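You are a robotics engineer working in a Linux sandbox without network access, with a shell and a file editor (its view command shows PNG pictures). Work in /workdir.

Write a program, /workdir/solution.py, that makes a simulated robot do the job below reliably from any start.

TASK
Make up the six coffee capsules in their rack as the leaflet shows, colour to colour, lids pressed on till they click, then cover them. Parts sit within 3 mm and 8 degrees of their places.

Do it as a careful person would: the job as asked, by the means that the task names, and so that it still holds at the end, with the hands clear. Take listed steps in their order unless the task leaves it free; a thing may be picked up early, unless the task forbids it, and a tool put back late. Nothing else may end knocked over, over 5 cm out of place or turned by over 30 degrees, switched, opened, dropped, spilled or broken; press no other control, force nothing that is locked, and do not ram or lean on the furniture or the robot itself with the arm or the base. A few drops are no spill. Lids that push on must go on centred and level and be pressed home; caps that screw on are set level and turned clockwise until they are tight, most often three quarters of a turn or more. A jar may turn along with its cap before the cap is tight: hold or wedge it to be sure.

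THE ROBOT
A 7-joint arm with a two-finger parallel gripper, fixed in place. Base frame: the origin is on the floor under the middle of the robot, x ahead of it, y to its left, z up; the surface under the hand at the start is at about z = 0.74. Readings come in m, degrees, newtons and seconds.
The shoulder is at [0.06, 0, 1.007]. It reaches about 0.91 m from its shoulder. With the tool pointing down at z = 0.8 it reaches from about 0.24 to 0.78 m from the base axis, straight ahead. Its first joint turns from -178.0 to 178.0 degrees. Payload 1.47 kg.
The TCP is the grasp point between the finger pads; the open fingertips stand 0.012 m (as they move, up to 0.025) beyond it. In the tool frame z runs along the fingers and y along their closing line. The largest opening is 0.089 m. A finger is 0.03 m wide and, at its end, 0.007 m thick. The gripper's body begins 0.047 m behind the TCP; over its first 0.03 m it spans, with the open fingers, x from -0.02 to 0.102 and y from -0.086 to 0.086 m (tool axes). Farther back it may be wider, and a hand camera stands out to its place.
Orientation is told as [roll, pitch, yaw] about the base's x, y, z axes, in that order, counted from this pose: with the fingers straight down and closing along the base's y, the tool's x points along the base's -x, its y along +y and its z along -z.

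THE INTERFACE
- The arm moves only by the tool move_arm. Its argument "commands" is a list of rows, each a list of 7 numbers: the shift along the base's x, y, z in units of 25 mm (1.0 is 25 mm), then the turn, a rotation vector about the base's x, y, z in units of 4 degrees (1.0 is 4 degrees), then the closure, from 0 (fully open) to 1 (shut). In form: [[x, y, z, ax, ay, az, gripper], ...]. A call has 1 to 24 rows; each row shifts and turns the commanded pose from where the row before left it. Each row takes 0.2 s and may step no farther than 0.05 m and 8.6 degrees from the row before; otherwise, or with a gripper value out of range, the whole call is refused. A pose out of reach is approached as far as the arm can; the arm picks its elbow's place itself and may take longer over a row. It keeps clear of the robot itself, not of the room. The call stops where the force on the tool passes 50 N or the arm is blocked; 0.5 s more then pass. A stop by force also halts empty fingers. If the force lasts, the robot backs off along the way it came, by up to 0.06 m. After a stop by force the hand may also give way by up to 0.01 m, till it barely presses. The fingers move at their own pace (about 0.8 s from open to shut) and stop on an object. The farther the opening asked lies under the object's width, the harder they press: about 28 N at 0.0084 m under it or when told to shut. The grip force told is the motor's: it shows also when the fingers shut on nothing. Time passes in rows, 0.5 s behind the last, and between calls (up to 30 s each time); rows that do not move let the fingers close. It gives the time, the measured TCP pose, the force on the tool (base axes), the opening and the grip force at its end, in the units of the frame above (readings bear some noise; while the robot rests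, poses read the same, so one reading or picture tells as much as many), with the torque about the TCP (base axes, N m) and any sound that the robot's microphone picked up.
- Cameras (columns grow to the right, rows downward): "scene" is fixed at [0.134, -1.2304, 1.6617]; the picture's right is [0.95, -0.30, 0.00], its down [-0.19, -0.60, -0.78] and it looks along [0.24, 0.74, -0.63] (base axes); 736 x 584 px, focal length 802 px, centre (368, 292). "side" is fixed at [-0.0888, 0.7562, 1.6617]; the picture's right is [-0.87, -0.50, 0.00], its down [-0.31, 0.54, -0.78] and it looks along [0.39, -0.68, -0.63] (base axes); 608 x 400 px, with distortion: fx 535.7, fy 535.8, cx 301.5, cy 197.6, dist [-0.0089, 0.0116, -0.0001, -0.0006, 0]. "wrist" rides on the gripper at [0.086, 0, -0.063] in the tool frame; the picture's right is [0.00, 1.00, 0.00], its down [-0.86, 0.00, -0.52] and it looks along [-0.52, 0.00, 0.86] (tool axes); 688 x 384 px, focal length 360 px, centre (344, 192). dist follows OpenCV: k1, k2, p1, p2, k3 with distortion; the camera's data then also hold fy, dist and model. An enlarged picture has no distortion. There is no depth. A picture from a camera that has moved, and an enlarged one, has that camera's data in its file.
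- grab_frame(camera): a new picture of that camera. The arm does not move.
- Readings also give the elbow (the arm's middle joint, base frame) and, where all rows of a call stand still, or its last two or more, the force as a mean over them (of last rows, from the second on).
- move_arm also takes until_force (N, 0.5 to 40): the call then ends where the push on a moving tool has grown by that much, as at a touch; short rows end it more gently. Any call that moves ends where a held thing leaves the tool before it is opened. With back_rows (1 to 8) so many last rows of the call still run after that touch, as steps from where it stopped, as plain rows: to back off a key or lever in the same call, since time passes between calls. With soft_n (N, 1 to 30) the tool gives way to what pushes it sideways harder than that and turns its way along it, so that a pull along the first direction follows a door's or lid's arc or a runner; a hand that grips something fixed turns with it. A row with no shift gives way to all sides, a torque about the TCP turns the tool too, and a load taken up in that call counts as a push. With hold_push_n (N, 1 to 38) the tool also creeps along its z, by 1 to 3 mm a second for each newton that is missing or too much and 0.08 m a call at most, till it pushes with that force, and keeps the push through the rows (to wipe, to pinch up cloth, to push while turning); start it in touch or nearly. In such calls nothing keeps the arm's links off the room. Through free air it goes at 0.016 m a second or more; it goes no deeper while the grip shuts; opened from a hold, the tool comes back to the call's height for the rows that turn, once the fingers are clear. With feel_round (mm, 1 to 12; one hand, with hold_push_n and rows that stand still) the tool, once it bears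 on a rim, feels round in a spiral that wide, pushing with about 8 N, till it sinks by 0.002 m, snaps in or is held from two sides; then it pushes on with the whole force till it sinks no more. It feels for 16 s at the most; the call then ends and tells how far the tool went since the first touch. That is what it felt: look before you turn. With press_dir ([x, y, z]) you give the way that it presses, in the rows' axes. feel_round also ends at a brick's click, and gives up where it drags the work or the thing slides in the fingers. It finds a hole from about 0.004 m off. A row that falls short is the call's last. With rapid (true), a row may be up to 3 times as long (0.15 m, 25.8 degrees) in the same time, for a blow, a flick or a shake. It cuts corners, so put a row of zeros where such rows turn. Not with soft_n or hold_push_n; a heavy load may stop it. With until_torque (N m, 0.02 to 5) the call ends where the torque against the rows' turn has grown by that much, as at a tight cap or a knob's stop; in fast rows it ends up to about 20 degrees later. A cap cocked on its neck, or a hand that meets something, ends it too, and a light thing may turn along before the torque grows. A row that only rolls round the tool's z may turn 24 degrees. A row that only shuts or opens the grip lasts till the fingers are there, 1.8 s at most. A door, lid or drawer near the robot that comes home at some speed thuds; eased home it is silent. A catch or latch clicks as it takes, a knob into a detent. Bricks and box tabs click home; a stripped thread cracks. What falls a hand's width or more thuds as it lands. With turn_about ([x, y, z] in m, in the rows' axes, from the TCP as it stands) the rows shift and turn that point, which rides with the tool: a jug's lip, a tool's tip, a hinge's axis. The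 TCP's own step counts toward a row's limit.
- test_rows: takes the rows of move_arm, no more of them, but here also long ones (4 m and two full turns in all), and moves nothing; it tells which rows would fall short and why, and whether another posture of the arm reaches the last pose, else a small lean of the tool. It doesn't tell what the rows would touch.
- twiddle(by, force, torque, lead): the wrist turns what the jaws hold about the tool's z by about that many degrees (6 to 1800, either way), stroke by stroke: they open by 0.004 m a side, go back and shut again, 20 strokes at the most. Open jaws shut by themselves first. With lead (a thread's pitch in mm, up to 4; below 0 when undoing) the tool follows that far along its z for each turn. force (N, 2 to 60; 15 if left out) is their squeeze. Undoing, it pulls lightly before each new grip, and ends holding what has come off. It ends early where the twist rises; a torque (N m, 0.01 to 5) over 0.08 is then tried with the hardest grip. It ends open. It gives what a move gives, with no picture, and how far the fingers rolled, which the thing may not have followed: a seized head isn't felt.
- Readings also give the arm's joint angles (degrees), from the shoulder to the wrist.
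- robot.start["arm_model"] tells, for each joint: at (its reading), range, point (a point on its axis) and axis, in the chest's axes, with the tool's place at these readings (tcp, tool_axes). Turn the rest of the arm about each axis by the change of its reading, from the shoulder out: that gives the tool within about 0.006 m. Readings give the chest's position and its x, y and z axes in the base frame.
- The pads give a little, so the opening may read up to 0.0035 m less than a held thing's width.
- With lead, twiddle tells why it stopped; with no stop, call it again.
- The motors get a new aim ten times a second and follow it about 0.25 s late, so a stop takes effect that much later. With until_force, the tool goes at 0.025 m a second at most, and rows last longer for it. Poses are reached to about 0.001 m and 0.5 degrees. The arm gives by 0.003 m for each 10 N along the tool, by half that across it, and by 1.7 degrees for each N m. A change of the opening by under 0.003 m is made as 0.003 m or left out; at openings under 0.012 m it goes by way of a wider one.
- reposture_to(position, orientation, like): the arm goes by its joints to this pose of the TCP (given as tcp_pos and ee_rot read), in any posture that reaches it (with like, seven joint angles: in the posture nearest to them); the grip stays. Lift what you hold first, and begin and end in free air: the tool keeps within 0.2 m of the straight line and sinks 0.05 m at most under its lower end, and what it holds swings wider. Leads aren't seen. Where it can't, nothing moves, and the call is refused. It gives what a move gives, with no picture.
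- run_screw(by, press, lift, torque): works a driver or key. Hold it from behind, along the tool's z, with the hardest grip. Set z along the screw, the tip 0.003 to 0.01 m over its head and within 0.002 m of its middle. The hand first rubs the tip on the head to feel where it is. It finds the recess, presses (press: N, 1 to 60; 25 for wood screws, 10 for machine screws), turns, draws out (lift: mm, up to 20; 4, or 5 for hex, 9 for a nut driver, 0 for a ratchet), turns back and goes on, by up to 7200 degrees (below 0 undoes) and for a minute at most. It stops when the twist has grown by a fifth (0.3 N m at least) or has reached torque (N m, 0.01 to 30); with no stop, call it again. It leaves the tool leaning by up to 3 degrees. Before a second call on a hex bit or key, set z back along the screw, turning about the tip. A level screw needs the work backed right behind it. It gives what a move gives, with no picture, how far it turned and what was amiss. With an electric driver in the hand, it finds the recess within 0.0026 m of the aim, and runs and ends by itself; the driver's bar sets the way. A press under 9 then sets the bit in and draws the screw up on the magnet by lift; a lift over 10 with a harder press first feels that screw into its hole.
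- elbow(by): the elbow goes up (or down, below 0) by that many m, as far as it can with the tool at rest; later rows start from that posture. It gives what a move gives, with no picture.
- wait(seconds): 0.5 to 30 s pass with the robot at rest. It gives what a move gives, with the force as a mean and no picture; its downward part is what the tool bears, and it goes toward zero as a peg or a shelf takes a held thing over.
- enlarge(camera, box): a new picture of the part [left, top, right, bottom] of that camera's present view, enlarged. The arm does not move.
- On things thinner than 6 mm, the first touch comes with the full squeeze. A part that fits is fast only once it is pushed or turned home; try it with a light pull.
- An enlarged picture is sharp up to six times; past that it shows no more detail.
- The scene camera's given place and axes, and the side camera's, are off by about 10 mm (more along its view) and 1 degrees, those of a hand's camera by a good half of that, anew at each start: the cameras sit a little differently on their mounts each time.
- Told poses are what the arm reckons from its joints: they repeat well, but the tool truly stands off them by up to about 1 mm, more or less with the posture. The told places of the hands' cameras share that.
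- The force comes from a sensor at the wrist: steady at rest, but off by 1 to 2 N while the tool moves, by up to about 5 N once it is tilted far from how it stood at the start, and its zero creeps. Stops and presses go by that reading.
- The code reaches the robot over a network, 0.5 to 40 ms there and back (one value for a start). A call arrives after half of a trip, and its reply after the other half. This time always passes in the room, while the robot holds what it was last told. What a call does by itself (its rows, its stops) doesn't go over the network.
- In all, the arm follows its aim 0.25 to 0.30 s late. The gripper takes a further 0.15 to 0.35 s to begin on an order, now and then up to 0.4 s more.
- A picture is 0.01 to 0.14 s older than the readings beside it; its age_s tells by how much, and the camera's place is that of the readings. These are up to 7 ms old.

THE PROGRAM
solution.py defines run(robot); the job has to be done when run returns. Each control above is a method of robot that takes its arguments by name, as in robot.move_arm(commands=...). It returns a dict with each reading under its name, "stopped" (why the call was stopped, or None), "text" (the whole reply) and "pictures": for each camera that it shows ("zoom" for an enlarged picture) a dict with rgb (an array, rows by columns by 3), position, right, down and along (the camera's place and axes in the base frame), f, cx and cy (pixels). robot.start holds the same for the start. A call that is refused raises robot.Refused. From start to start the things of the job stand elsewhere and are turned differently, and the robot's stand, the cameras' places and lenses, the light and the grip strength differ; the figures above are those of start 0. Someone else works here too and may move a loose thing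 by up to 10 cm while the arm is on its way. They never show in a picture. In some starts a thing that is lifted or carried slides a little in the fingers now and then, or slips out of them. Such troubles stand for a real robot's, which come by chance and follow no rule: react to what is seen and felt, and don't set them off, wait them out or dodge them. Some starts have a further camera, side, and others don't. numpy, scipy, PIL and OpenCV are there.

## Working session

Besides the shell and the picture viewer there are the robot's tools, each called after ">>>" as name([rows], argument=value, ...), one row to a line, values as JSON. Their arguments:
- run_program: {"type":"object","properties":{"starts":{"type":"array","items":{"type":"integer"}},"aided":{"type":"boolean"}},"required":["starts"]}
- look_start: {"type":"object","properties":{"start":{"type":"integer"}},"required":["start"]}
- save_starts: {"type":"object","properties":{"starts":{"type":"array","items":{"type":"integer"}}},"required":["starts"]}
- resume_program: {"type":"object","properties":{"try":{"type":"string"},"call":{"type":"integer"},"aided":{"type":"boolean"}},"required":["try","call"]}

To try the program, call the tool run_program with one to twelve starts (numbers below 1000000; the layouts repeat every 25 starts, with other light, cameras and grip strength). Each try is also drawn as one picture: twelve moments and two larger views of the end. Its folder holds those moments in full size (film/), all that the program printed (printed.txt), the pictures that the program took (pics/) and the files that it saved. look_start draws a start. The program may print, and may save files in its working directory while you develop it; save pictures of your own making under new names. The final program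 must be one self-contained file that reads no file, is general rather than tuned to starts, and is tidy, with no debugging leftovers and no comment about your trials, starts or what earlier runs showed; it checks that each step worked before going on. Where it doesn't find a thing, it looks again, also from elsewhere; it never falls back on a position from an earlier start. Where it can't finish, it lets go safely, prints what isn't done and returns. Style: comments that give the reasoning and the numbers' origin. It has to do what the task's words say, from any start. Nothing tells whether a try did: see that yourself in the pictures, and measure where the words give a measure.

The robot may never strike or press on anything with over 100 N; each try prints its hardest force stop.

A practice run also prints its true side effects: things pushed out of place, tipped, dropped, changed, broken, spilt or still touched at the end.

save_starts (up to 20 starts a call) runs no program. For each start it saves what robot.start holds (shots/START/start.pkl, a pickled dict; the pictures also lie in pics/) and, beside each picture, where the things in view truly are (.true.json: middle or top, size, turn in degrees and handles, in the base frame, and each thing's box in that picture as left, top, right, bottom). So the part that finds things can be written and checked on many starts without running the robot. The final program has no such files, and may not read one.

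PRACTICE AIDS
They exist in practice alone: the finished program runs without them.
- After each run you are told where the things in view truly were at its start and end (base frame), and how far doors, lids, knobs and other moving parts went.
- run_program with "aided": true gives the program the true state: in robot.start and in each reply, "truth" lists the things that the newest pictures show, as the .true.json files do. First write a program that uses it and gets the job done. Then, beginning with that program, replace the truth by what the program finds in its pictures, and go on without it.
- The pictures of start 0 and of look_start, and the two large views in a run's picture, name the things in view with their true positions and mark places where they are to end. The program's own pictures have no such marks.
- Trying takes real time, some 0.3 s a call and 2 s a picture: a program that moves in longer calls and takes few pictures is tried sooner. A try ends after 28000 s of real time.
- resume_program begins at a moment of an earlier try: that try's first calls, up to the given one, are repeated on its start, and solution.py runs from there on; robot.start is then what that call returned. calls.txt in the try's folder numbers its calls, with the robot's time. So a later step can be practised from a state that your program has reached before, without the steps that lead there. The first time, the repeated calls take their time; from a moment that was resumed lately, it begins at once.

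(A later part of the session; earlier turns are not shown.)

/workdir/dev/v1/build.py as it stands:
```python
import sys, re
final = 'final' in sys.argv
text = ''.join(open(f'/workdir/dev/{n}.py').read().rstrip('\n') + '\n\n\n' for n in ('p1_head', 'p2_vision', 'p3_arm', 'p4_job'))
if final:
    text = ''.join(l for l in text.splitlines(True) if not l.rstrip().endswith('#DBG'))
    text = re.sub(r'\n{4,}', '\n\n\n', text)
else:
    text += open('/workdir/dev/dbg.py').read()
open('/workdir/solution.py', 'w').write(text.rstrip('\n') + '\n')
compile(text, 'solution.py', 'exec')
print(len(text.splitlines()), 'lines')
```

>>> run_program(starts=[110,101,102,103,105,108,109,111,129,131,133,135], aided=true)

```text
start 110: the program ran to its end; ended at 644 s after 497 calls; force stops 0; side effects: none; picture: runs/031_start110/film.png
truly, at the start (base frame, m): red capsule cup middle [0.571, 0.373, 0.753], turned 31.0 degrees; red coffee pad middle [0.298, 0.279, 0.749], turned -64.0 degrees; red capsule cup middle [0.241, 0.418, 0.753], turned 151.0 degrees; red coffee pad middle [0.062, 0.449, 0.749], turned 91.0 degrees; gold capsule cup middle [0.354, 0.353, 0.753], turned 7.0 degrees; gold coffee pad middle [0.129, 0.389, 0.749], turned -69.0 degrees; gold capsule cup middle [0.263, 0.531, 0.753], turned 102.0 degrees; gold coffee pad middle [0.514, 0.467, 0.749], turned -151.0 degrees; teal capsule cup middle [0.376, 0.521, 0.753], turned -85.0 degrees; teal coffee pad middle [0.163, 0.47, 0.749], turned 162.0 degrees; teal capsule cup middle [0.28, 0.373, 0.753], turned 151.0 degrees; teal coffee pad middle [0.403, 0.589, 0.749], turned 76.0 degrees; clear cover middle [0.81, 0.171, 0.769], turned -59.0 degrees; red capsule lid middle [0.644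, 0.29, 0.745], turned -108.0 degrees; red capsule lid middle [0.634, 0.093, 0.745], turned 93.0 degrees; gold capsule lid middle [0.418, 0.082, 0.745], turned -120.0 degrees
truly, at the end (base frame, m): red capsule cup middle [0.423, 0.304, 0.763], turned 34.0 degrees; red coffee pad middle [0.465, 0.346, 0.763], turned -72.0 degrees; red capsule cup middle [0.466, 0.346, 0.763], turned 124.0 degrees; red coffee pad middle [0.423, 0.303, 0.763], turned 42.0 degrees; gold capsule cup middle [0.513, 0.3, 0.763], turned -11.0 degrees; gold coffee pad middle [0.513, 0.3, 0.763], turned -112.0 degrees; gold capsule cup middle [0.47, 0.257, 0.763], turned 70.0 degrees; gold coffee pad middle [0.47, 0.258, 0.763], turned -126.0 degrees; teal capsule cup middle [0.518, 0.212, 0.763], turned -111.0 degrees; teal coffee pad middle [0.559, 0.253, 0.763], turned 109.0 degrees; teal capsule cup middle [0.559, 0.254, 0.763], turned 90.0 degrees; teal coffee pad middle [0.518, 0.211, 0.763], turned 35.0 degrees; clear cover middle [0.492, 0.279, 0.779], turned -45.0 degrees; red capsule lid middle [0.423, 0.304, 0.775], turned -95.0 degrees; red capsule lid middle [0.466, 0.346, 0.775], turned 124.0 degrees; gold capsule lid middle [0.47, 0.257, 0.775], turned -101.0 degrees
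Setback: the fingers missed the teal cup.
Setback: a teal pad is nowhere to be seen.
Done: six cups, pads and clicked lids are in the rack, under the cover.

start 101: the program ran to its end; ended at 521 s after 418 calls; force stops 0; side effects: none; picture: runs/031_start101/film.png
truly, at the start (base frame, m): red capsule cup middle [0.36, 0.279, 0.753], turned 36.0 degrees; red coffee pad middle [0.463, 0.367, 0.749], turned 4.0 degrees; red capsule cup middle [0.565, 0.23, 0.753], turned 74.0 degrees; red coffee pad middle [0.274, -0.027, 0.749], turned 11.0 degrees; gold capsule cup middle [0.423, 0.155, 0.753], turned 134.0 degrees; gold coffee pad middle [0.326, 0.425, 0.749], turned 52.0 degrees; gold capsule cup middle [0.321, 0.196, 0.753], turned 31.0 degrees; gold coffee pad middle [0.527, 0.175, 0.749], turned -168.0 degrees; teal capsule cup middle [0.514, 0.369, 0.753], turned -106.0 degrees; teal coffee pad middle [0.294, 0.077, 0.749], turned 153.0 degrees; teal capsule cup middle [0.25, 0.22, 0.753], turned 59.0 degrees; teal coffee pad middle [0.565, -0.036, 0.749], turned 67.0 degrees; clear cover middle [0.536, -0.284, 0.769], turned 179.0 degrees; red capsule lid middle [0.394, -0.451, 0.745], turned 83.0 degrees; red capsule lid middle [0.305, -0.113, 0.745], turned -89.0 degrees; gold capsule lid middle [0.375, -0.311, 0.745], turned 89.0 degrees
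truly, at the end (base frame, m): red capsule cup middle [0.476, 0.016, 0.763], turned -5.0 degrees; red coffee pad middle [0.415, 0.016, 0.763], turned -32.0 degrees; red capsule cup middle [0.415, 0.016, 0.763], turned 49.0 degrees; red coffee pad middle [0.475, 0.015, 0.763], turned 18.0 degrees; gold capsule cup middle [0.415, -0.05, 0.763], turned 103.0 degrees; gold coffee pad middle [0.414, -0.051, 0.763], turned -18.0 degrees; gold capsule cup middle [0.476, -0.05, 0.763], turned -13.0 degrees; gold coffee pad middle [0.476, -0.05, 0.763], turned 161.0 degrees; teal capsule cup middle [0.416, -0.116, 0.763], turned -163.0 degrees; teal coffee pad middle [0.476, -0.117, 0.763], turned 119.0 degrees; teal capsule cup middle [0.476, -0.116, 0.763], turned -1.0 degrees; teal coffee pad middle [0.416, -0.117, 0.763], turned 55.0 degrees; clear cover middle [0.445, -0.05, 0.779], turned -90.0 degrees; red capsule lid middle [0.415, 0.016, 0.775], turned 139.0 degrees; red capsule lid middle [0.476, 0.016, 0.775], turned -61.0 degrees; gold capsule lid middle [0.476, -0.05, 0.775], turned 118.0 degrees
Done: six cups, pads and clicked lids are in the rack, under the cover.

start 102: the program ran to its end; ended at 569 s after 448 calls; force stops 0; side effects: none; picture: runs/031_start102/film.png
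truly, at the start (base frame, m): red capsule cup middle [0.319, -0.065, 0.753], turned -180.0 degrees; red coffee pad middle [0.303, 0.218, 0.749], turned 61.0 degrees; red capsule cup middle [0.506, 0.156, 0.753], turned 82.0 degrees; red coffee pad middle [0.672, 0.203, 0.749], turned 9.0 degrees; gold capsule cup middle [0.453, 0.038, 0.753], turned 166.0 degrees; gold coffee pad middle [0.474, -0.357, 0.749], turned -16.0 degrees; gold capsule cup middle [0.487, 0.22, 0.753], turned 5.0 degrees; gold coffee pad middle [0.582, 0.15, 0.749], turned 97.0 degrees; teal capsule cup middle [0.553, 0.057, 0.753], turned -69.0 degrees; teal coffee pad middle [0.376, 0.0, 0.749], turned -125.0 degrees; teal capsule cup middle [0.509, -0.011, 0.753], turned 98.0 degrees; teal coffee pad middle [0.37, -0.179, 0.749], turned -139.0 degrees; clear cover middle [0.7, -0.476, 0.769], turned 76.0 degrees; red capsule lid middle [0.354, -0.545, 0.745], turned 161.0 degrees; red capsule lid middle [0.349, -0.398, 0.745], turned -133.0 degrees; gold capsule lid middle [0.399, -0.634, 0.745], turned 93.0 degrees
truly, at the end (base frame, m): red capsule cup middle [0.525, -0.135, 0.763], turned 177.0 degrees; red coffee pad middle [0.526, -0.135, 0.763], turned 0.0 degrees; red capsule cup middle [0.465, -0.134, 0.763], turned 46.0 degrees; red coffee pad middle [0.464, -0.134, 0.763], turned -31.0 degrees; gold capsule cup middle [0.525, -0.2, 0.763], turned 137.0 degrees; gold coffee pad middle [0.465, -0.199, 0.763], turned -2.0 degrees; gold capsule cup middle [0.465, -0.2, 0.763], turned -49.0 degrees; gold coffee pad middle [0.525, -0.2, 0.763], turned 54.0 degrees; teal capsule cup middle [0.465, -0.266, 0.763], turned -108.0 degrees; teal coffee pad middle [0.525, -0.266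, 0.763], turned -153.0 degrees; teal capsule cup middle [0.525, -0.266, 0.763], turned 73.0 degrees; teal coffee pad middle [0.465, -0.267, 0.763], turned -156.0 degrees; clear cover middle [0.494, -0.201, 0.779], turned 90.0 degrees; red capsule lid middle [0.465, -0.134, 0.775], turned -155.0 degrees; red capsule lid middle [0.525, -0.135, 0.775], turned -95.0 degrees; gold capsule lid middle [0.465, -0.2, 0.775], turned 129.0 degrees
Done: six cups, pads and clicked lids are in the rack, under the cover.

start 103: the program ran to its end; ended at 556 s after 445 calls; force stops 0; side effects: none; picture: runs/031_start103/film.png
truly, at the start (base frame, m): red capsule cup middle [0.562, 0.317, 0.753], turned -134.0 degrees; red coffee pad middle [0.354, 0.283, 0.749], turned 160.0 degrees; red capsule cup middle [0.412, -0.03, 0.753], turned 23.0 degrees; red coffee pad middle [0.596, -0.147, 0.749], turned 32.0 degrees; gold capsule cup middle [0.357, 0.03, 0.753], turned -14.0 degrees; gold coffee pad middle [0.459, 0.313, 0.749], turned -147.0 degrees; gold capsule cup middle [0.475, 0.204, 0.753], turned -136.0 degrees; gold coffee pad middle [0.648, 0.236, 0.749], turned 112.0 degrees; teal capsule cup middle [0.655, 0.409, 0.753], turned 163.0 degrees; teal coffee pad middle [0.459, 0.401, 0.749], turned 147.0 degrees; teal capsule cup middle [0.407, 0.31, 0.753], turned -10.0 degrees; teal coffee pad middle [0.381, 0.137, 0.749], turned 152.0 degrees; clear cover middle [0.752, -0.283, 0.769], turned 125.0 degrees; red capsule lid middle [0.534, -0.17, 0.745], turned -144.0 degrees; red capsule lid middle [0.415, -0.105, 0.745], turned -81.0 degrees; gold capsule lid middle [0.437, -0.171, 0.745], turned -117.0 degrees
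truly, at the end (base frame, m): red capsule cup middle [0.515, 0.066, 0.763], turned -158.0 degrees; red coffee pad middle [0.576, 0.066, 0.763], turned 124.0 degrees; red capsule cup middle [0.576, 0.066, 0.763], turned 35.0 degrees; red coffee pad middle [0.514, 0.066, 0.763], turned 56.0 degrees; gold capsule cup middle [0.575, -0.001, 0.763], turned -18.0 degrees; gold coffee pad middle [0.575, -0.002, 0.763], turned 174.0 degrees; gold capsule cup middle [0.515, 0.0, 0.763], turned -164.0 degrees; gold coffee pad middle [0.515, 0.0, 0.763], turned 51.0 degrees; teal capsule cup middle [0.516, -0.067, 0.763], turned 121.0 degrees; teal coffee pad middle [0.517, -0.066, 0.763], turned 93.0 degrees; teal capsule cup middle [0.574, -0.066, 0.763], turned -54.0 degrees; teal coffee pad middle [0.575, -0.067, 0.763], turned 120.0 degrees; clear cover middle [0.545, 0.001, 0.779], turned 90.0 degrees; red capsule lid middle [0.515, 0.066, 0.775], turned -117.0 degrees; red capsule lid middle [0.576, 0.066, 0.775], turned -62.0 degrees; gold capsule lid middle [0.575, -0.001, 0.775], turned -92.0 degrees
Done: six cups, pads and clicked lids are in the rack, under the cover.

start 105: the program ran to its end; ended at 607 s after 485 calls; force stops 0; side effects: none; picture: runs/031_start105/film.png
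truly, at the start (base frame, m): red capsule cup middle [0.461, 0.46, 0.753], turned -146.0 degrees; red coffee pad middle [0.19, 0.725, 0.749], turned -129.0 degrees; red capsule cup middle [0.154, 0.505, 0.753], turned -76.0 degrees; red coffee pad middle [0.149, 0.681, 0.749], turned -111.0 degrees; gold capsule cup middle [0.164, 0.418, 0.753], turned 92.0 degrees; gold coffee pad middle [0.024, 0.545, 0.749], turned -32.0 degrees; gold capsule cup middle [0.178, 0.62, 0.753], turned 101.0 degrees; gold coffee pad middle [0.203, 0.473, 0.749], turned -175.0 degrees; teal capsule cup middle [0.247, 0.409, 0.753], turned -24.0 degrees; teal coffee pad middle [0.08, 0.493, 0.749], turned 8.0 degrees; teal capsule cup middle [0.051, 0.6, 0.753], turned 137.0 degrees; teal coffee pad middle [0.258, 0.523, 0.749], turned 54.0 degrees; clear cover middle [0.74, 0.095, 0.769], turned -108.0 degrees; red capsule lid middle [0.586, 0.287, 0.745], turned -72.0 degrees; red capsule lid middle [0.321, 0.228, 0.745], turned 22.0 degrees; gold capsule lid middle [0.447, 0.147, 0.745], turned 20.0 degrees
truly, at the end (base frame, m): red capsule cup middle [0.352, 0.375, 0.763], turned -142.0 degrees; red coffee pad middle [0.352, 0.375, 0.763], turned -160.0 degrees; red capsule cup middle [0.395, 0.418, 0.763], turned -104.0 degrees; red coffee pad middle [0.394, 0.418, 0.763], turned -143.0 degrees; gold capsule cup middle [0.441, 0.371, 0.763], turned 57.0 degrees; gold coffee pad middle [0.4, 0.329, 0.763], turned -79.0 degrees; gold capsule cup middle [0.399, 0.329, 0.763], turned 64.0 degrees; gold coffee pad middle [0.44, 0.371, 0.763], turned 153.0 degrees; teal capsule cup middle [0.488, 0.325, 0.763], turned -53.0 degrees; teal coffee pad middle [0.445, 0.281, 0.763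], turned -37.0 degrees; teal capsule cup middle [0.446, 0.282, 0.763], turned 83.0 degrees; teal coffee pad middle [0.488, 0.326, 0.763], turned 25.0 degrees; clear cover middle [0.421, 0.35, 0.779], turned -45.0 degrees; red capsule lid middle [0.352, 0.375, 0.775], turned -49.0 degrees; red capsule lid middle [0.395, 0.418, 0.775], turned 33.0 degrees; gold capsule lid middle [0.441, 0.371, 0.775], turned 45.0 degrees
Setback: the gold cup has left the fingers.
Setback: the arm stopped on its way (stopped in row 17: the held thing left the tool; the commanded pose is now the measured one).
Setback: the arm stopped on its way (stopped in row 10: the held thing left the tool; the commanded pose is now the measured one).
Setback: the fingers missed the red lid.
Done: six cups, pads and clicked lids are in the rack, under the cover.

start 108: the program ran to its end; ended at 579 s after 449 calls; force stops 0; side effects: none; picture: runs/031_start108/film.png
truly, at the start (base frame, m): red capsule cup middle [0.392, 0.51, 0.753], turned 54.0 degrees; red coffee pad middle [0.464, 0.573, 0.749], turned -30.0 degrees; red capsule cup middle [0.29, 0.472, 0.753], turned -126.0 degrees; red coffee pad middle [0.302, 0.66, 0.749], turned -57.0 degrees; gold capsule cup middle [0.338, 0.415, 0.753], turned -135.0 degrees; gold coffee pad middle [0.308, 0.372, 0.749], turned -40.0 degrees; gold capsule cup middle [0.31, 0.745, 0.753], turned 110.0 degrees; gold coffee pad middle [0.198, 0.465, 0.749], turned 96.0 degrees; teal capsule cup middle [0.209, 0.687, 0.753], turned 38.0 degrees; teal coffee pad middle [0.258, 0.397, 0.749], turned -51.0 degrees; teal capsule cup middle [0.237, 0.332, 0.753], turned 96.0 degrees; teal coffee pad middle [0.358, 0.614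, 0.749], turned -2.0 degrees; clear cover middle [0.67, 0.226, 0.769], turned 52.0 degrees; red capsule lid middle [0.622, 0.017, 0.745], turned -123.0 degrees; red capsule lid middle [0.623, 0.409, 0.745], turned 123.0 degrees; gold capsule lid middle [0.566, 0.124, 0.745], turned 142.0 degrees
truly, at the end (base frame, m): red capsule cup middle [0.424, 0.376, 0.763], turned 42.0 degrees; red coffee pad middle [0.465, 0.417, 0.763], turned -37.0 degrees; red capsule cup middle [0.465, 0.418, 0.763], turned -144.0 degrees; red coffee pad middle [0.425, 0.376, 0.763], turned -77.0 degrees; gold capsule cup middle [0.512, 0.371, 0.763], turned -153.0 degrees; gold coffee pad middle [0.511, 0.37, 0.763], turned -61.0 degrees; gold capsule cup middle [0.47, 0.329, 0.763], turned 80.0 degrees; gold coffee pad middle [0.47, 0.327, 0.763], turned 59.0 degrees; teal capsule cup middle [0.516, 0.282, 0.763], turned -8.0 degrees; teal coffee pad middle [0.558, 0.325, 0.763], turned -83.0 degrees; teal capsule cup middle [0.559, 0.325, 0.763], turned 68.0 degrees; teal coffee pad middle [0.517, 0.283, 0.763], turned -34.0 degrees; clear cover middle [0.492, 0.349, 0.779], turned 135.0 degrees; red capsule lid middle [0.465, 0.418, 0.775], turned -80.0 degrees; red capsule lid middle [0.424, 0.376, 0.775], turned 133.0 degrees; gold capsule lid middle [0.47, 0.329, 0.775], turned 147.0 degrees
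Done: six cups, pads and clicked lids are in the rack, under the cover.

start 109: the program ran to its end; ended at 741 s after 565 calls; force stops 0; side effects: none; picture: runs/031_start109/film.png
truly, at the start (base frame, m): red capsule cup middle [0.387, 0.506, 0.753], turned -23.0 degrees; red coffee pad middle [0.466, 0.365, 0.749], turned -121.0 degrees; red capsule cup middle [0.394, 0.415, 0.753], turned 119.0 degrees; red coffee pad middle [0.592, 0.232, 0.749], turned 173.0 degrees; gold capsule cup middle [0.394, 0.211, 0.753], turned 84.0 degrees; gold coffee pad middle [0.33, -0.034, 0.749], turned 161.0 degrees; gold capsule cup middle [0.364, 0.084, 0.753], turned -139.0 degrees; gold coffee pad middle [0.535, 0.46, 0.749], turned 140.0 degrees; teal capsule cup middle [0.623, 0.094, 0.753], turned 26.0 degrees; teal coffee pad middle [0.618, 0.306, 0.749], turned -140.0 degrees; teal capsule cup middle [0.433, 0.287, 0.753], turned -77.0 degrees; teal coffee pad middle [0.585, 0.393, 0.749], turned -29.0 degrees; clear cover middle [0.67, -0.211, 0.769], turned -84.0 degrees; red capsule lid middle [0.518, -0.225, 0.745], turned 63.0 degrees; red capsule lid middle [0.33, 0.199, 0.745], turned -76.0 degrees; gold capsule lid middle [0.467, -0.148, 0.745], turned 137.0 degrees
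truly, at the end (base frame, m): red capsule cup middle [0.466, 0.116, 0.763], turned -61.0 degrees; red coffee pad middle [0.525, 0.115, 0.763], turned -153.0 degrees; red capsule cup middle [0.524, 0.116, 0.763], turned 87.0 degrees; red coffee pad middle [0.465, 0.117, 0.763], turned 167.0 degrees; gold capsule cup middle [0.466, 0.05, 0.763], turned 59.0 degrees; gold coffee pad middle [0.526, 0.051, 0.763], turned 175.0 degrees; gold capsule cup middle [0.526, 0.05, 0.763], turned -149.0 degrees; teal capsule cup middle [0.466, -0.016, 0.763], turned -168.0 degrees; teal coffee pad middle [0.526, -0.017, 0.763], turned 166.0 degrees; teal capsule cup middle [0.526, -0.016, 0.763], turned -116.0 degrees; teal coffee pad middle [0.466, -0.015, 0.763], turned -115.0 degrees; clear cover middle [0.495, 0.051, 0.779], turned -89.0 degrees; red capsule lid middle [0.466, 0.116, 0.775], turned 94.0 degrees; red capsule lid middle [0.524, 0.116, 0.775], turned -98.0 degrees; gold capsule lid middle [0.466, 0.05, 0.775], turned 164.0 degrees; gold capsule lid middle [0.526, 0.05, 0.775], turned -131.0 degrees
Setback: the arm stopped on its way (stopped in row 3: the held thing left the tool; the commanded pose is now the measured one).
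Setback: the arm stopped on its way (stopped in row 5: the held thing left the tool; the commanded pose is now the measured one).
Setback: the teal pad does not go into its place.
Setback: the arm stopped on its way (stopped in row 18: the held thing left the tool; the commanded pose is now the measured one).
Setback: the arm stopped on its way (stopped in row 7: the held thing left the tool; the commanded pose is now the measured one).
Setback: the arm stopped on its way (stopped in row 6: the held thing left the tool; the commanded pose is now the measured one).
Setback: the arm stopped on its way (stopped in row 18: the held thing left the tool; the commanded pose is now the measured one).
Done: six cups, pads and clicked lids are in the rack, under the cover.

start 111: the program ran to its end; ended at 589 s after 453 calls; force stops 0; side effects: none; picture: runs/031_start111/film.png
truly, at the start (base frame, m): red capsule cup middle [0.47, 0.2, 0.753], turned -46.0 degrees; red coffee pad middle [0.547, 0.226, 0.749], turned -19.0 degrees; red capsule cup middle [0.401, 0.145, 0.753], turned -18.0 degrees; red coffee pad middle [0.371, 0.376, 0.749], turned 33.0 degrees; gold capsule cup middle [0.616, 0.396, 0.753], turned -73.0 degrees; gold coffee pad middle [0.372, -0.112, 0.749], turned 67.0 degrees; gold capsule cup middle [0.358, 0.015, 0.753], turned 146.0 degrees; gold coffee pad middle [0.671, 0.211, 0.749], turned -50.0 degrees; teal capsule cup middle [0.513, 0.509, 0.753], turned 53.0 degrees; teal coffee pad middle [0.607, 0.168, 0.749], turned -1.0 degrees; teal capsule cup middle [0.796, 0.27, 0.753], turned 169.0 degrees; teal coffee pad middle [0.541, 0.386, 0.749], turned -127.0 degrees; clear cover middle [0.638, -0.354,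 0.769], turned 113.0 degrees; red capsule lid middle [0.472, -0.192, 0.745], turned -59.0 degrees; red capsule lid middle [0.397, -0.259, 0.745], turned 157.0 degrees; gold capsule lid middle [0.49, -0.3, 0.745], turned -7.0 degrees
truly, at the end (base frame, m): red capsule cup middle [0.515, 0.066, 0.763], turned -65.0 degrees; red coffee pad middle [0.514, 0.066, 0.763], turned -36.0 degrees; red capsule cup middle [0.576, 0.066, 0.763], turned -38.0 degrees; red coffee pad middle [0.575, 0.066, 0.763], turned -11.0 degrees; gold capsule cup middle [0.516, 0.0, 0.763], turned -107.0 degrees; gold coffee pad middle [0.574, 0.001, 0.763], turned 85.0 degrees; gold capsule cup middle [0.574, 0.001, 0.763], turned 143.0 degrees; gold coffee pad middle [0.515, 0.001, 0.763], turned -68.0 degrees; teal capsule cup middle [0.575, -0.065, 0.763], turned -3.0 degrees; teal coffee pad middle [0.574, -0.066, 0.763], turned -23.0 degrees; teal capsule cup middle [0.515, -0.065, 0.763], turned 130.0 degrees; teal coffee pad middle [0.515, -0.065, 0.763], turned -177.0 degrees; clear cover middle [0.547, 0.001, 0.779], turned 90.0 degrees; red capsule lid middle [0.515, 0.066, 0.775], turned -26.0 degrees; red capsule lid middle [0.576, 0.066, 0.775], turned -158.0 degrees; gold capsule lid middle [0.574, 0.001, 0.775], turned 28.0 degrees
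Setback: the fingers missed the teal cup.
Done: six cups, pads and clicked lids are in the rack, under the cover.

start 129: the program ran to its end; ended at 625 s after 480 calls; force stops 0; side effects: none; picture: runs/031_start129/film.png
truly, at the start (base frame, m): red capsule cup middle [0.138, 0.628, 0.753], turned 31.0 degrees; red coffee pad middle [0.495, 0.677, 0.749], turned -121.0 degrees; red capsule cup middle [0.435, 0.545, 0.753], turned 123.0 degrees; red coffee pad middle [0.356, 0.578, 0.749], turned -137.0 degrees; gold capsule cup middle [0.281, 0.426, 0.753], turned 115.0 degrees; gold coffee pad middle [0.255, 0.372, 0.749], turned -145.0 degrees; gold capsule cup middle [0.334, 0.696, 0.753], turned -113.0 degrees; gold coffee pad middle [0.541, 0.523, 0.749], turned -154.0 degrees; teal capsule cup middle [0.316, 0.326, 0.753], turned 95.0 degrees; teal coffee pad middle [0.202, 0.426, 0.749], turned -39.0 degrees; teal capsule cup middle [0.206, 0.61, 0.753], turned -53.0 degrees; teal coffee pad middle [0.247, 0.475, 0.749], turned 76.0 degrees; clear cover middle [0.812, 0.272, 0.769], turned -52.0 degrees; red capsule lid middle [0.64, 0.074, 0.745], turned -157.0 degrees; red capsule lid middle [0.484, 0.124, 0.745], turned -23.0 degrees; gold capsule lid middle [0.709, 0.141, 0.745], turned -87.0 degrees
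truly, at the end (base frame, m): red capsule cup middle [0.501, 0.453, 0.763], turned -2.0 degrees; red coffee pad middle [0.458, 0.41, 0.763], turned -61.0 degrees; red capsule cup middle [0.459, 0.41, 0.763], turned 114.0 degrees; red coffee pad middle [0.5, 0.453, 0.763], turned -133.0 degrees; gold capsule cup middle [0.548, 0.407, 0.763], turned 91.0 degrees; gold coffee pad middle [0.548, 0.406, 0.763], turned -171.0 degrees; gold capsule cup middle [0.506, 0.363, 0.763], turned -144.0 degrees; gold coffee pad middle [0.505, 0.363, 0.763], turned -162.0 degrees; teal capsule cup middle [0.595, 0.36, 0.763], turned 77.0 degrees; teal coffee pad middle [0.595, 0.361, 0.763], turned -77.0 degrees; teal capsule cup middle [0.552, 0.317, 0.763], turned -97.0 degrees; teal coffee pad middle [0.551, 0.317, 0.763], turned 45.0 degrees; clear cover middle [0.526, 0.385, 0.779], turned -45.0 degrees; red capsule lid middle [0.459, 0.41, 0.775], turned -119.0 degrees; red capsule lid middle [0.501, 0.453, 0.775], turned 4.0 degrees; gold capsule lid middle [0.506, 0.363, 0.775], turned -61.0 degrees
Done: six cups, pads and clicked lids are in the rack, under the cover.

start 131: the program ran to its end; ended at 639 s after 498 calls; force stops 0; side effects: none; picture: runs/031_start131/film.png
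truly, at the start (base frame, m): red capsule cup middle [0.224, 0.351, 0.753], turned -98.0 degrees; red coffee pad middle [0.352, 0.509, 0.749], turned 33.0 degrees; red capsule cup middle [0.302, 0.568, 0.753], turned -15.0 degrees; red coffee pad middle [0.106, 0.466, 0.749], turned -171.0 degrees; gold capsule cup middle [0.35, 0.8, 0.753], turned 33.0 degrees; gold coffee pad middle [0.263, 0.466, 0.749], turned -19.0 degrees; gold capsule cup middle [0.08, 0.716, 0.753], turned -103.0 degrees; gold coffee pad middle [0.256, 0.402, 0.749], turned -51.0 degrees; teal capsule cup middle [0.321, 0.249, 0.753], turned 10.0 degrees; teal coffee pad middle [0.115, 0.597, 0.749], turned 156.0 degrees; teal capsule cup middle [0.279, 0.667, 0.753], turned 74.0 degrees; teal coffee pad middle [0.252, 0.726, 0.749], turned 132.0 degrees; clear cover middle [0.616, 0.25, 0.769], turned -137.0 degrees; red capsule lid middle [0.412, 0.233, 0.745], turned 14.0 degrees; red capsule lid middle [0.773, 0.15, 0.745], turned -37.0 degrees; gold capsule lid middle [0.492, 0.121, 0.745], turned 125.0 degrees
truly, at the end (base frame, m): red capsule cup middle [0.431, 0.452, 0.763], turned -112.0 degrees; red coffee pad middle [0.39, 0.411, 0.763], turned 24.0 degrees; red capsule cup middle [0.389, 0.411, 0.763], turned -31.0 degrees; red coffee pad middle [0.43, 0.452, 0.763], turned 151.0 degrees; gold capsule cup middle [0.434, 0.364, 0.763], turned -42.0 degrees; gold coffee pad middle [0.434, 0.364, 0.763], turned -40.0 degrees; gold capsule cup middle [0.478, 0.407, 0.763], turned -148.0 degrees; gold coffee pad middle [0.478, 0.406, 0.763], turned -71.0 degrees; teal capsule cup middle [0.524, 0.359, 0.763], turned 1.0 degrees; teal coffee pad middle [0.523, 0.359, 0.763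], turned 110.0 degrees; teal capsule cup middle [0.482, 0.318, 0.763], turned 39.0 degrees; teal coffee pad middle [0.482, 0.318, 0.763], turned 92.0 degrees; clear cover middle [0.456, 0.385, 0.779], turned -45.0 degrees; red capsule lid middle [0.431, 0.452, 0.775], turned 32.0 degrees; red capsule lid middle [0.389, 0.411, 0.775], turned 2.0 degrees; gold capsule lid middle [0.478, 0.407, 0.775], turned 152.0 degrees
Setback: the fingers missed the teal cup.
Done: six cups, pads and clicked lids are in the rack, under the cover.

start 133: the program ran to its end; ended at 544 s after 461 calls; force stops 0; side effects: none; picture: runs/031_start133/film.png
truly, at the start (base frame, m): red capsule cup middle [0.392, 0.51, 0.753], turned 54.0 degrees; red coffee pad middle [0.464, 0.573, 0.749], turned -30.0 degrees; red capsule cup middle [0.29, 0.472, 0.753], turned -126.0 degrees; red coffee pad middle [0.302, 0.66, 0.749], turned -57.0 degrees; gold capsule cup middle [0.338, 0.415, 0.753], turned -135.0 degrees; gold coffee pad middle [0.308, 0.372, 0.749], turned -40.0 degrees; gold capsule cup middle [0.31, 0.745, 0.753], turned 110.0 degrees; gold coffee pad middle [0.198, 0.465, 0.749], turned 96.0 degrees; teal capsule cup middle [0.209, 0.687, 0.753], turned 38.0 degrees; teal coffee pad middle [0.258, 0.397, 0.749], turned -51.0 degrees; teal capsule cup middle [0.237, 0.332, 0.753], turned 96.0 degrees; teal coffee pad middle [0.358, 0.614, 0.749], turned -2.0 degrees; clear cover middle [0.67, 0.226, 0.769], turned 52.0 degrees; red capsule lid middle [0.622, 0.017, 0.745], turned -123.0 degrees; red capsule lid middle [0.623, 0.409, 0.745], turned 123.0 degrees; gold capsule lid middle [0.566, 0.124, 0.745], turned 142.0 degrees
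truly, at the end (base frame, m): red capsule cup middle [0.423, 0.375, 0.763], turned 42.0 degrees; red coffee pad middle [0.467, 0.417, 0.763], turned -37.0 degrees; red capsule cup middle [0.466, 0.417, 0.763], turned -144.0 degrees; red coffee pad middle [0.424, 0.375, 0.763], turned -78.0 degrees; gold capsule cup middle [0.512, 0.371, 0.763], turned 147.0 degrees; gold coffee pad middle [0.512, 0.371, 0.763], turned -62.0 degrees; gold capsule cup middle [0.47, 0.328, 0.763], turned 79.0 degrees; gold coffee pad middle [0.471, 0.328, 0.763], turned 63.0 degrees; teal capsule cup middle [0.516, 0.282, 0.763], turned -8.0 degrees; teal coffee pad middle [0.559, 0.323, 0.763], turned -82.0 degrees; teal capsule cup middle [0.559, 0.324, 0.763], turned 67.0 degrees; teal coffee pad middle [0.517, 0.282, 0.763], turned -34.0 degrees; clear cover middle [0.491, 0.349, 0.779], turned 135.0 degrees; red capsule lid middle [0.466, 0.417, 0.775], turned -79.0 degrees; red capsule lid middle [0.423, 0.375, 0.775], turned 133.0 degrees; gold capsule lid middle [0.47, 0.328, 0.775], turned 147.0 degrees
Setback: the fingers missed the gold cup.
Done: six cups, pads and clicked lids are in the rack, under the cover.

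start 135: the program ran to its end; ended at 632 s after 505 calls; force stops 0; side effects: none; picture: runs/031_start135/film.png
truly, at the start (base frame, m): red capsule cup middle [0.571, 0.373, 0.753], turned 31.0 degrees; red coffee pad middle [0.298, 0.279, 0.749], turned -64.0 degrees; red capsule cup middle [0.241, 0.418, 0.753], turned 151.0 degrees; red coffee pad middle [0.062, 0.449, 0.749], turned 91.0 degrees; gold capsule cup middle [0.354, 0.353, 0.753], turned 7.0 degrees; gold coffee pad middle [0.129, 0.389, 0.749], turned -69.0 degrees; gold capsule cup middle [0.263, 0.531, 0.753], turned 102.0 degrees; gold coffee pad middle [0.514, 0.467, 0.749], turned -151.0 degrees; teal capsule cup middle [0.376, 0.521, 0.753], turned -85.0 degrees; teal coffee pad middle [0.163, 0.47, 0.749], turned 162.0 degrees; teal capsule cup middle [0.28, 0.373, 0.753], turned 151.0 degrees; teal coffee pad middle [0.403, 0.589, 0.749], turned 76.0 degrees; clear cover middle [0.81, 0.171, 0.769], turned -59.0 degrees; red capsule lid middle [0.644, 0.29, 0.745], turned -108.0 degrees; red capsule lid middle [0.634, 0.093, 0.745], turned 93.0 degrees; gold capsule lid middle [0.418, 0.082, 0.745], turned -120.0 degrees
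truly, at the end (base frame, m): red capsule cup middle [0.424, 0.305, 0.763], turned -65.0 degrees; red coffee pad middle [0.465, 0.347, 0.763], turned -71.0 degrees; red capsule cup middle [0.465, 0.347, 0.763], turned 124.0 degrees; red coffee pad middle [0.425, 0.305, 0.763], turned 42.0 degrees; gold capsule cup middle [0.512, 0.301, 0.763], turned -7.0 degrees; gold coffee pad middle [0.512, 0.301, 0.763], turned -92.0 degrees; gold capsule cup middle [0.47, 0.258, 0.763], turned 65.0 degrees; gold coffee pad middle [0.471, 0.258, 0.763], turned -137.0 degrees; teal capsule cup middle [0.516, 0.211, 0.763], turned -117.0 degrees; teal coffee pad middle [0.559, 0.254, 0.763], turned 106.0 degrees; teal capsule cup middle [0.56, 0.254, 0.763], turned 88.0 degrees; teal coffee pad middle [0.516, 0.212, 0.763], turned 37.0 degrees; clear cover middle [0.491, 0.279, 0.779], turned -45.0 degrees; red capsule lid middle [0.424, 0.305, 0.775], turned -95.0 degrees; red capsule lid middle [0.465, 0.347, 0.775], turned 124.0 degrees; gold capsule lid middle [0.47, 0.258, 0.775], turned -102.0 degrees
Setback: the fingers missed the red cup.
Setback: the arm stopped on its way (stopped in row 7: the held thing left the tool; the commanded pose is now the measured one).
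Setback: the arm stopped on its way (stopped in row 13: the held thing left the tool; the commanded pose is now the measured one).
Done: six cups, pads and clicked lids are in the rack, under the cover.
```

```bash
cd /workdir/dev && ls && wc -l p*.py && cat build.py
```

```text
base0.py
build.py
cal.pkl
cal0.pkl
chaos.py
dbg.py
ex1.py
ex10.py
ex11.py
ex12.py
ex2.py
ex3.py
ex4.py
ex5.py
ex6.py
ex7.py
ex8.py
ex9.py
fuzz.py
ik.py
lib.py
m1.py
m2.py
p1_head.py
p2_vision.py
p3_hand.py
p4_scene.py
p5_stray.py
p6_arm.py
p7_job.py
show.py
sm.sh
sub.py
t_cov2.py
t_cover.py
t_dims.py
t_far.py
t_held.py
t_held2.py
t_hint.py
t_hole.py
t_ik2.py
t_knob.py
t_label.py
t_mouth.py
t_mouth2.py
t_parts.py
t_pl.py
t_pl2.py
t_place.py
t_q.py
t_rack.py
t_rim.py
t_s.py
t_seat.py
t_stray.py
t_wedge.py
t_wood.py
t_x.py
v0.py
v1
v1.py
v2.py
v3.py
  177 p1_head.py
  467 p2_vision.py
  144 p3_hand.py
  189 p4_scene.py
  181 p5_stray.py
  107 p6_arm.py
  648 p7_job.py
 1913 total
import sys, re, glob
final = 'final' in sys.argv
text = ''.join(open(n).read().rstrip('\n') + '\n\n\n' for n in sorted(glob.glob('/workdir/dev/p[0-9]_*.py')))
if final:
    text = ''.join(l for l in text.splitlines(True) if not l.rstrip().endswith('#DBG'))
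    text = re.sub(r'\n{4,}', '\n\n\n', text)
else:
    text += open('/workdir/dev/dbg.py').read()
    for extra in sys.argv[1:]:
        text += '\n\n' + open('/workdir/dev/' + extra).read()
open('/workdir/solution.py', 'w').write(text.rstrip('\n') + '\n')
compile(text, 'solution.py', 'exec')
print(len(text.splitlines()), 'lines')
```

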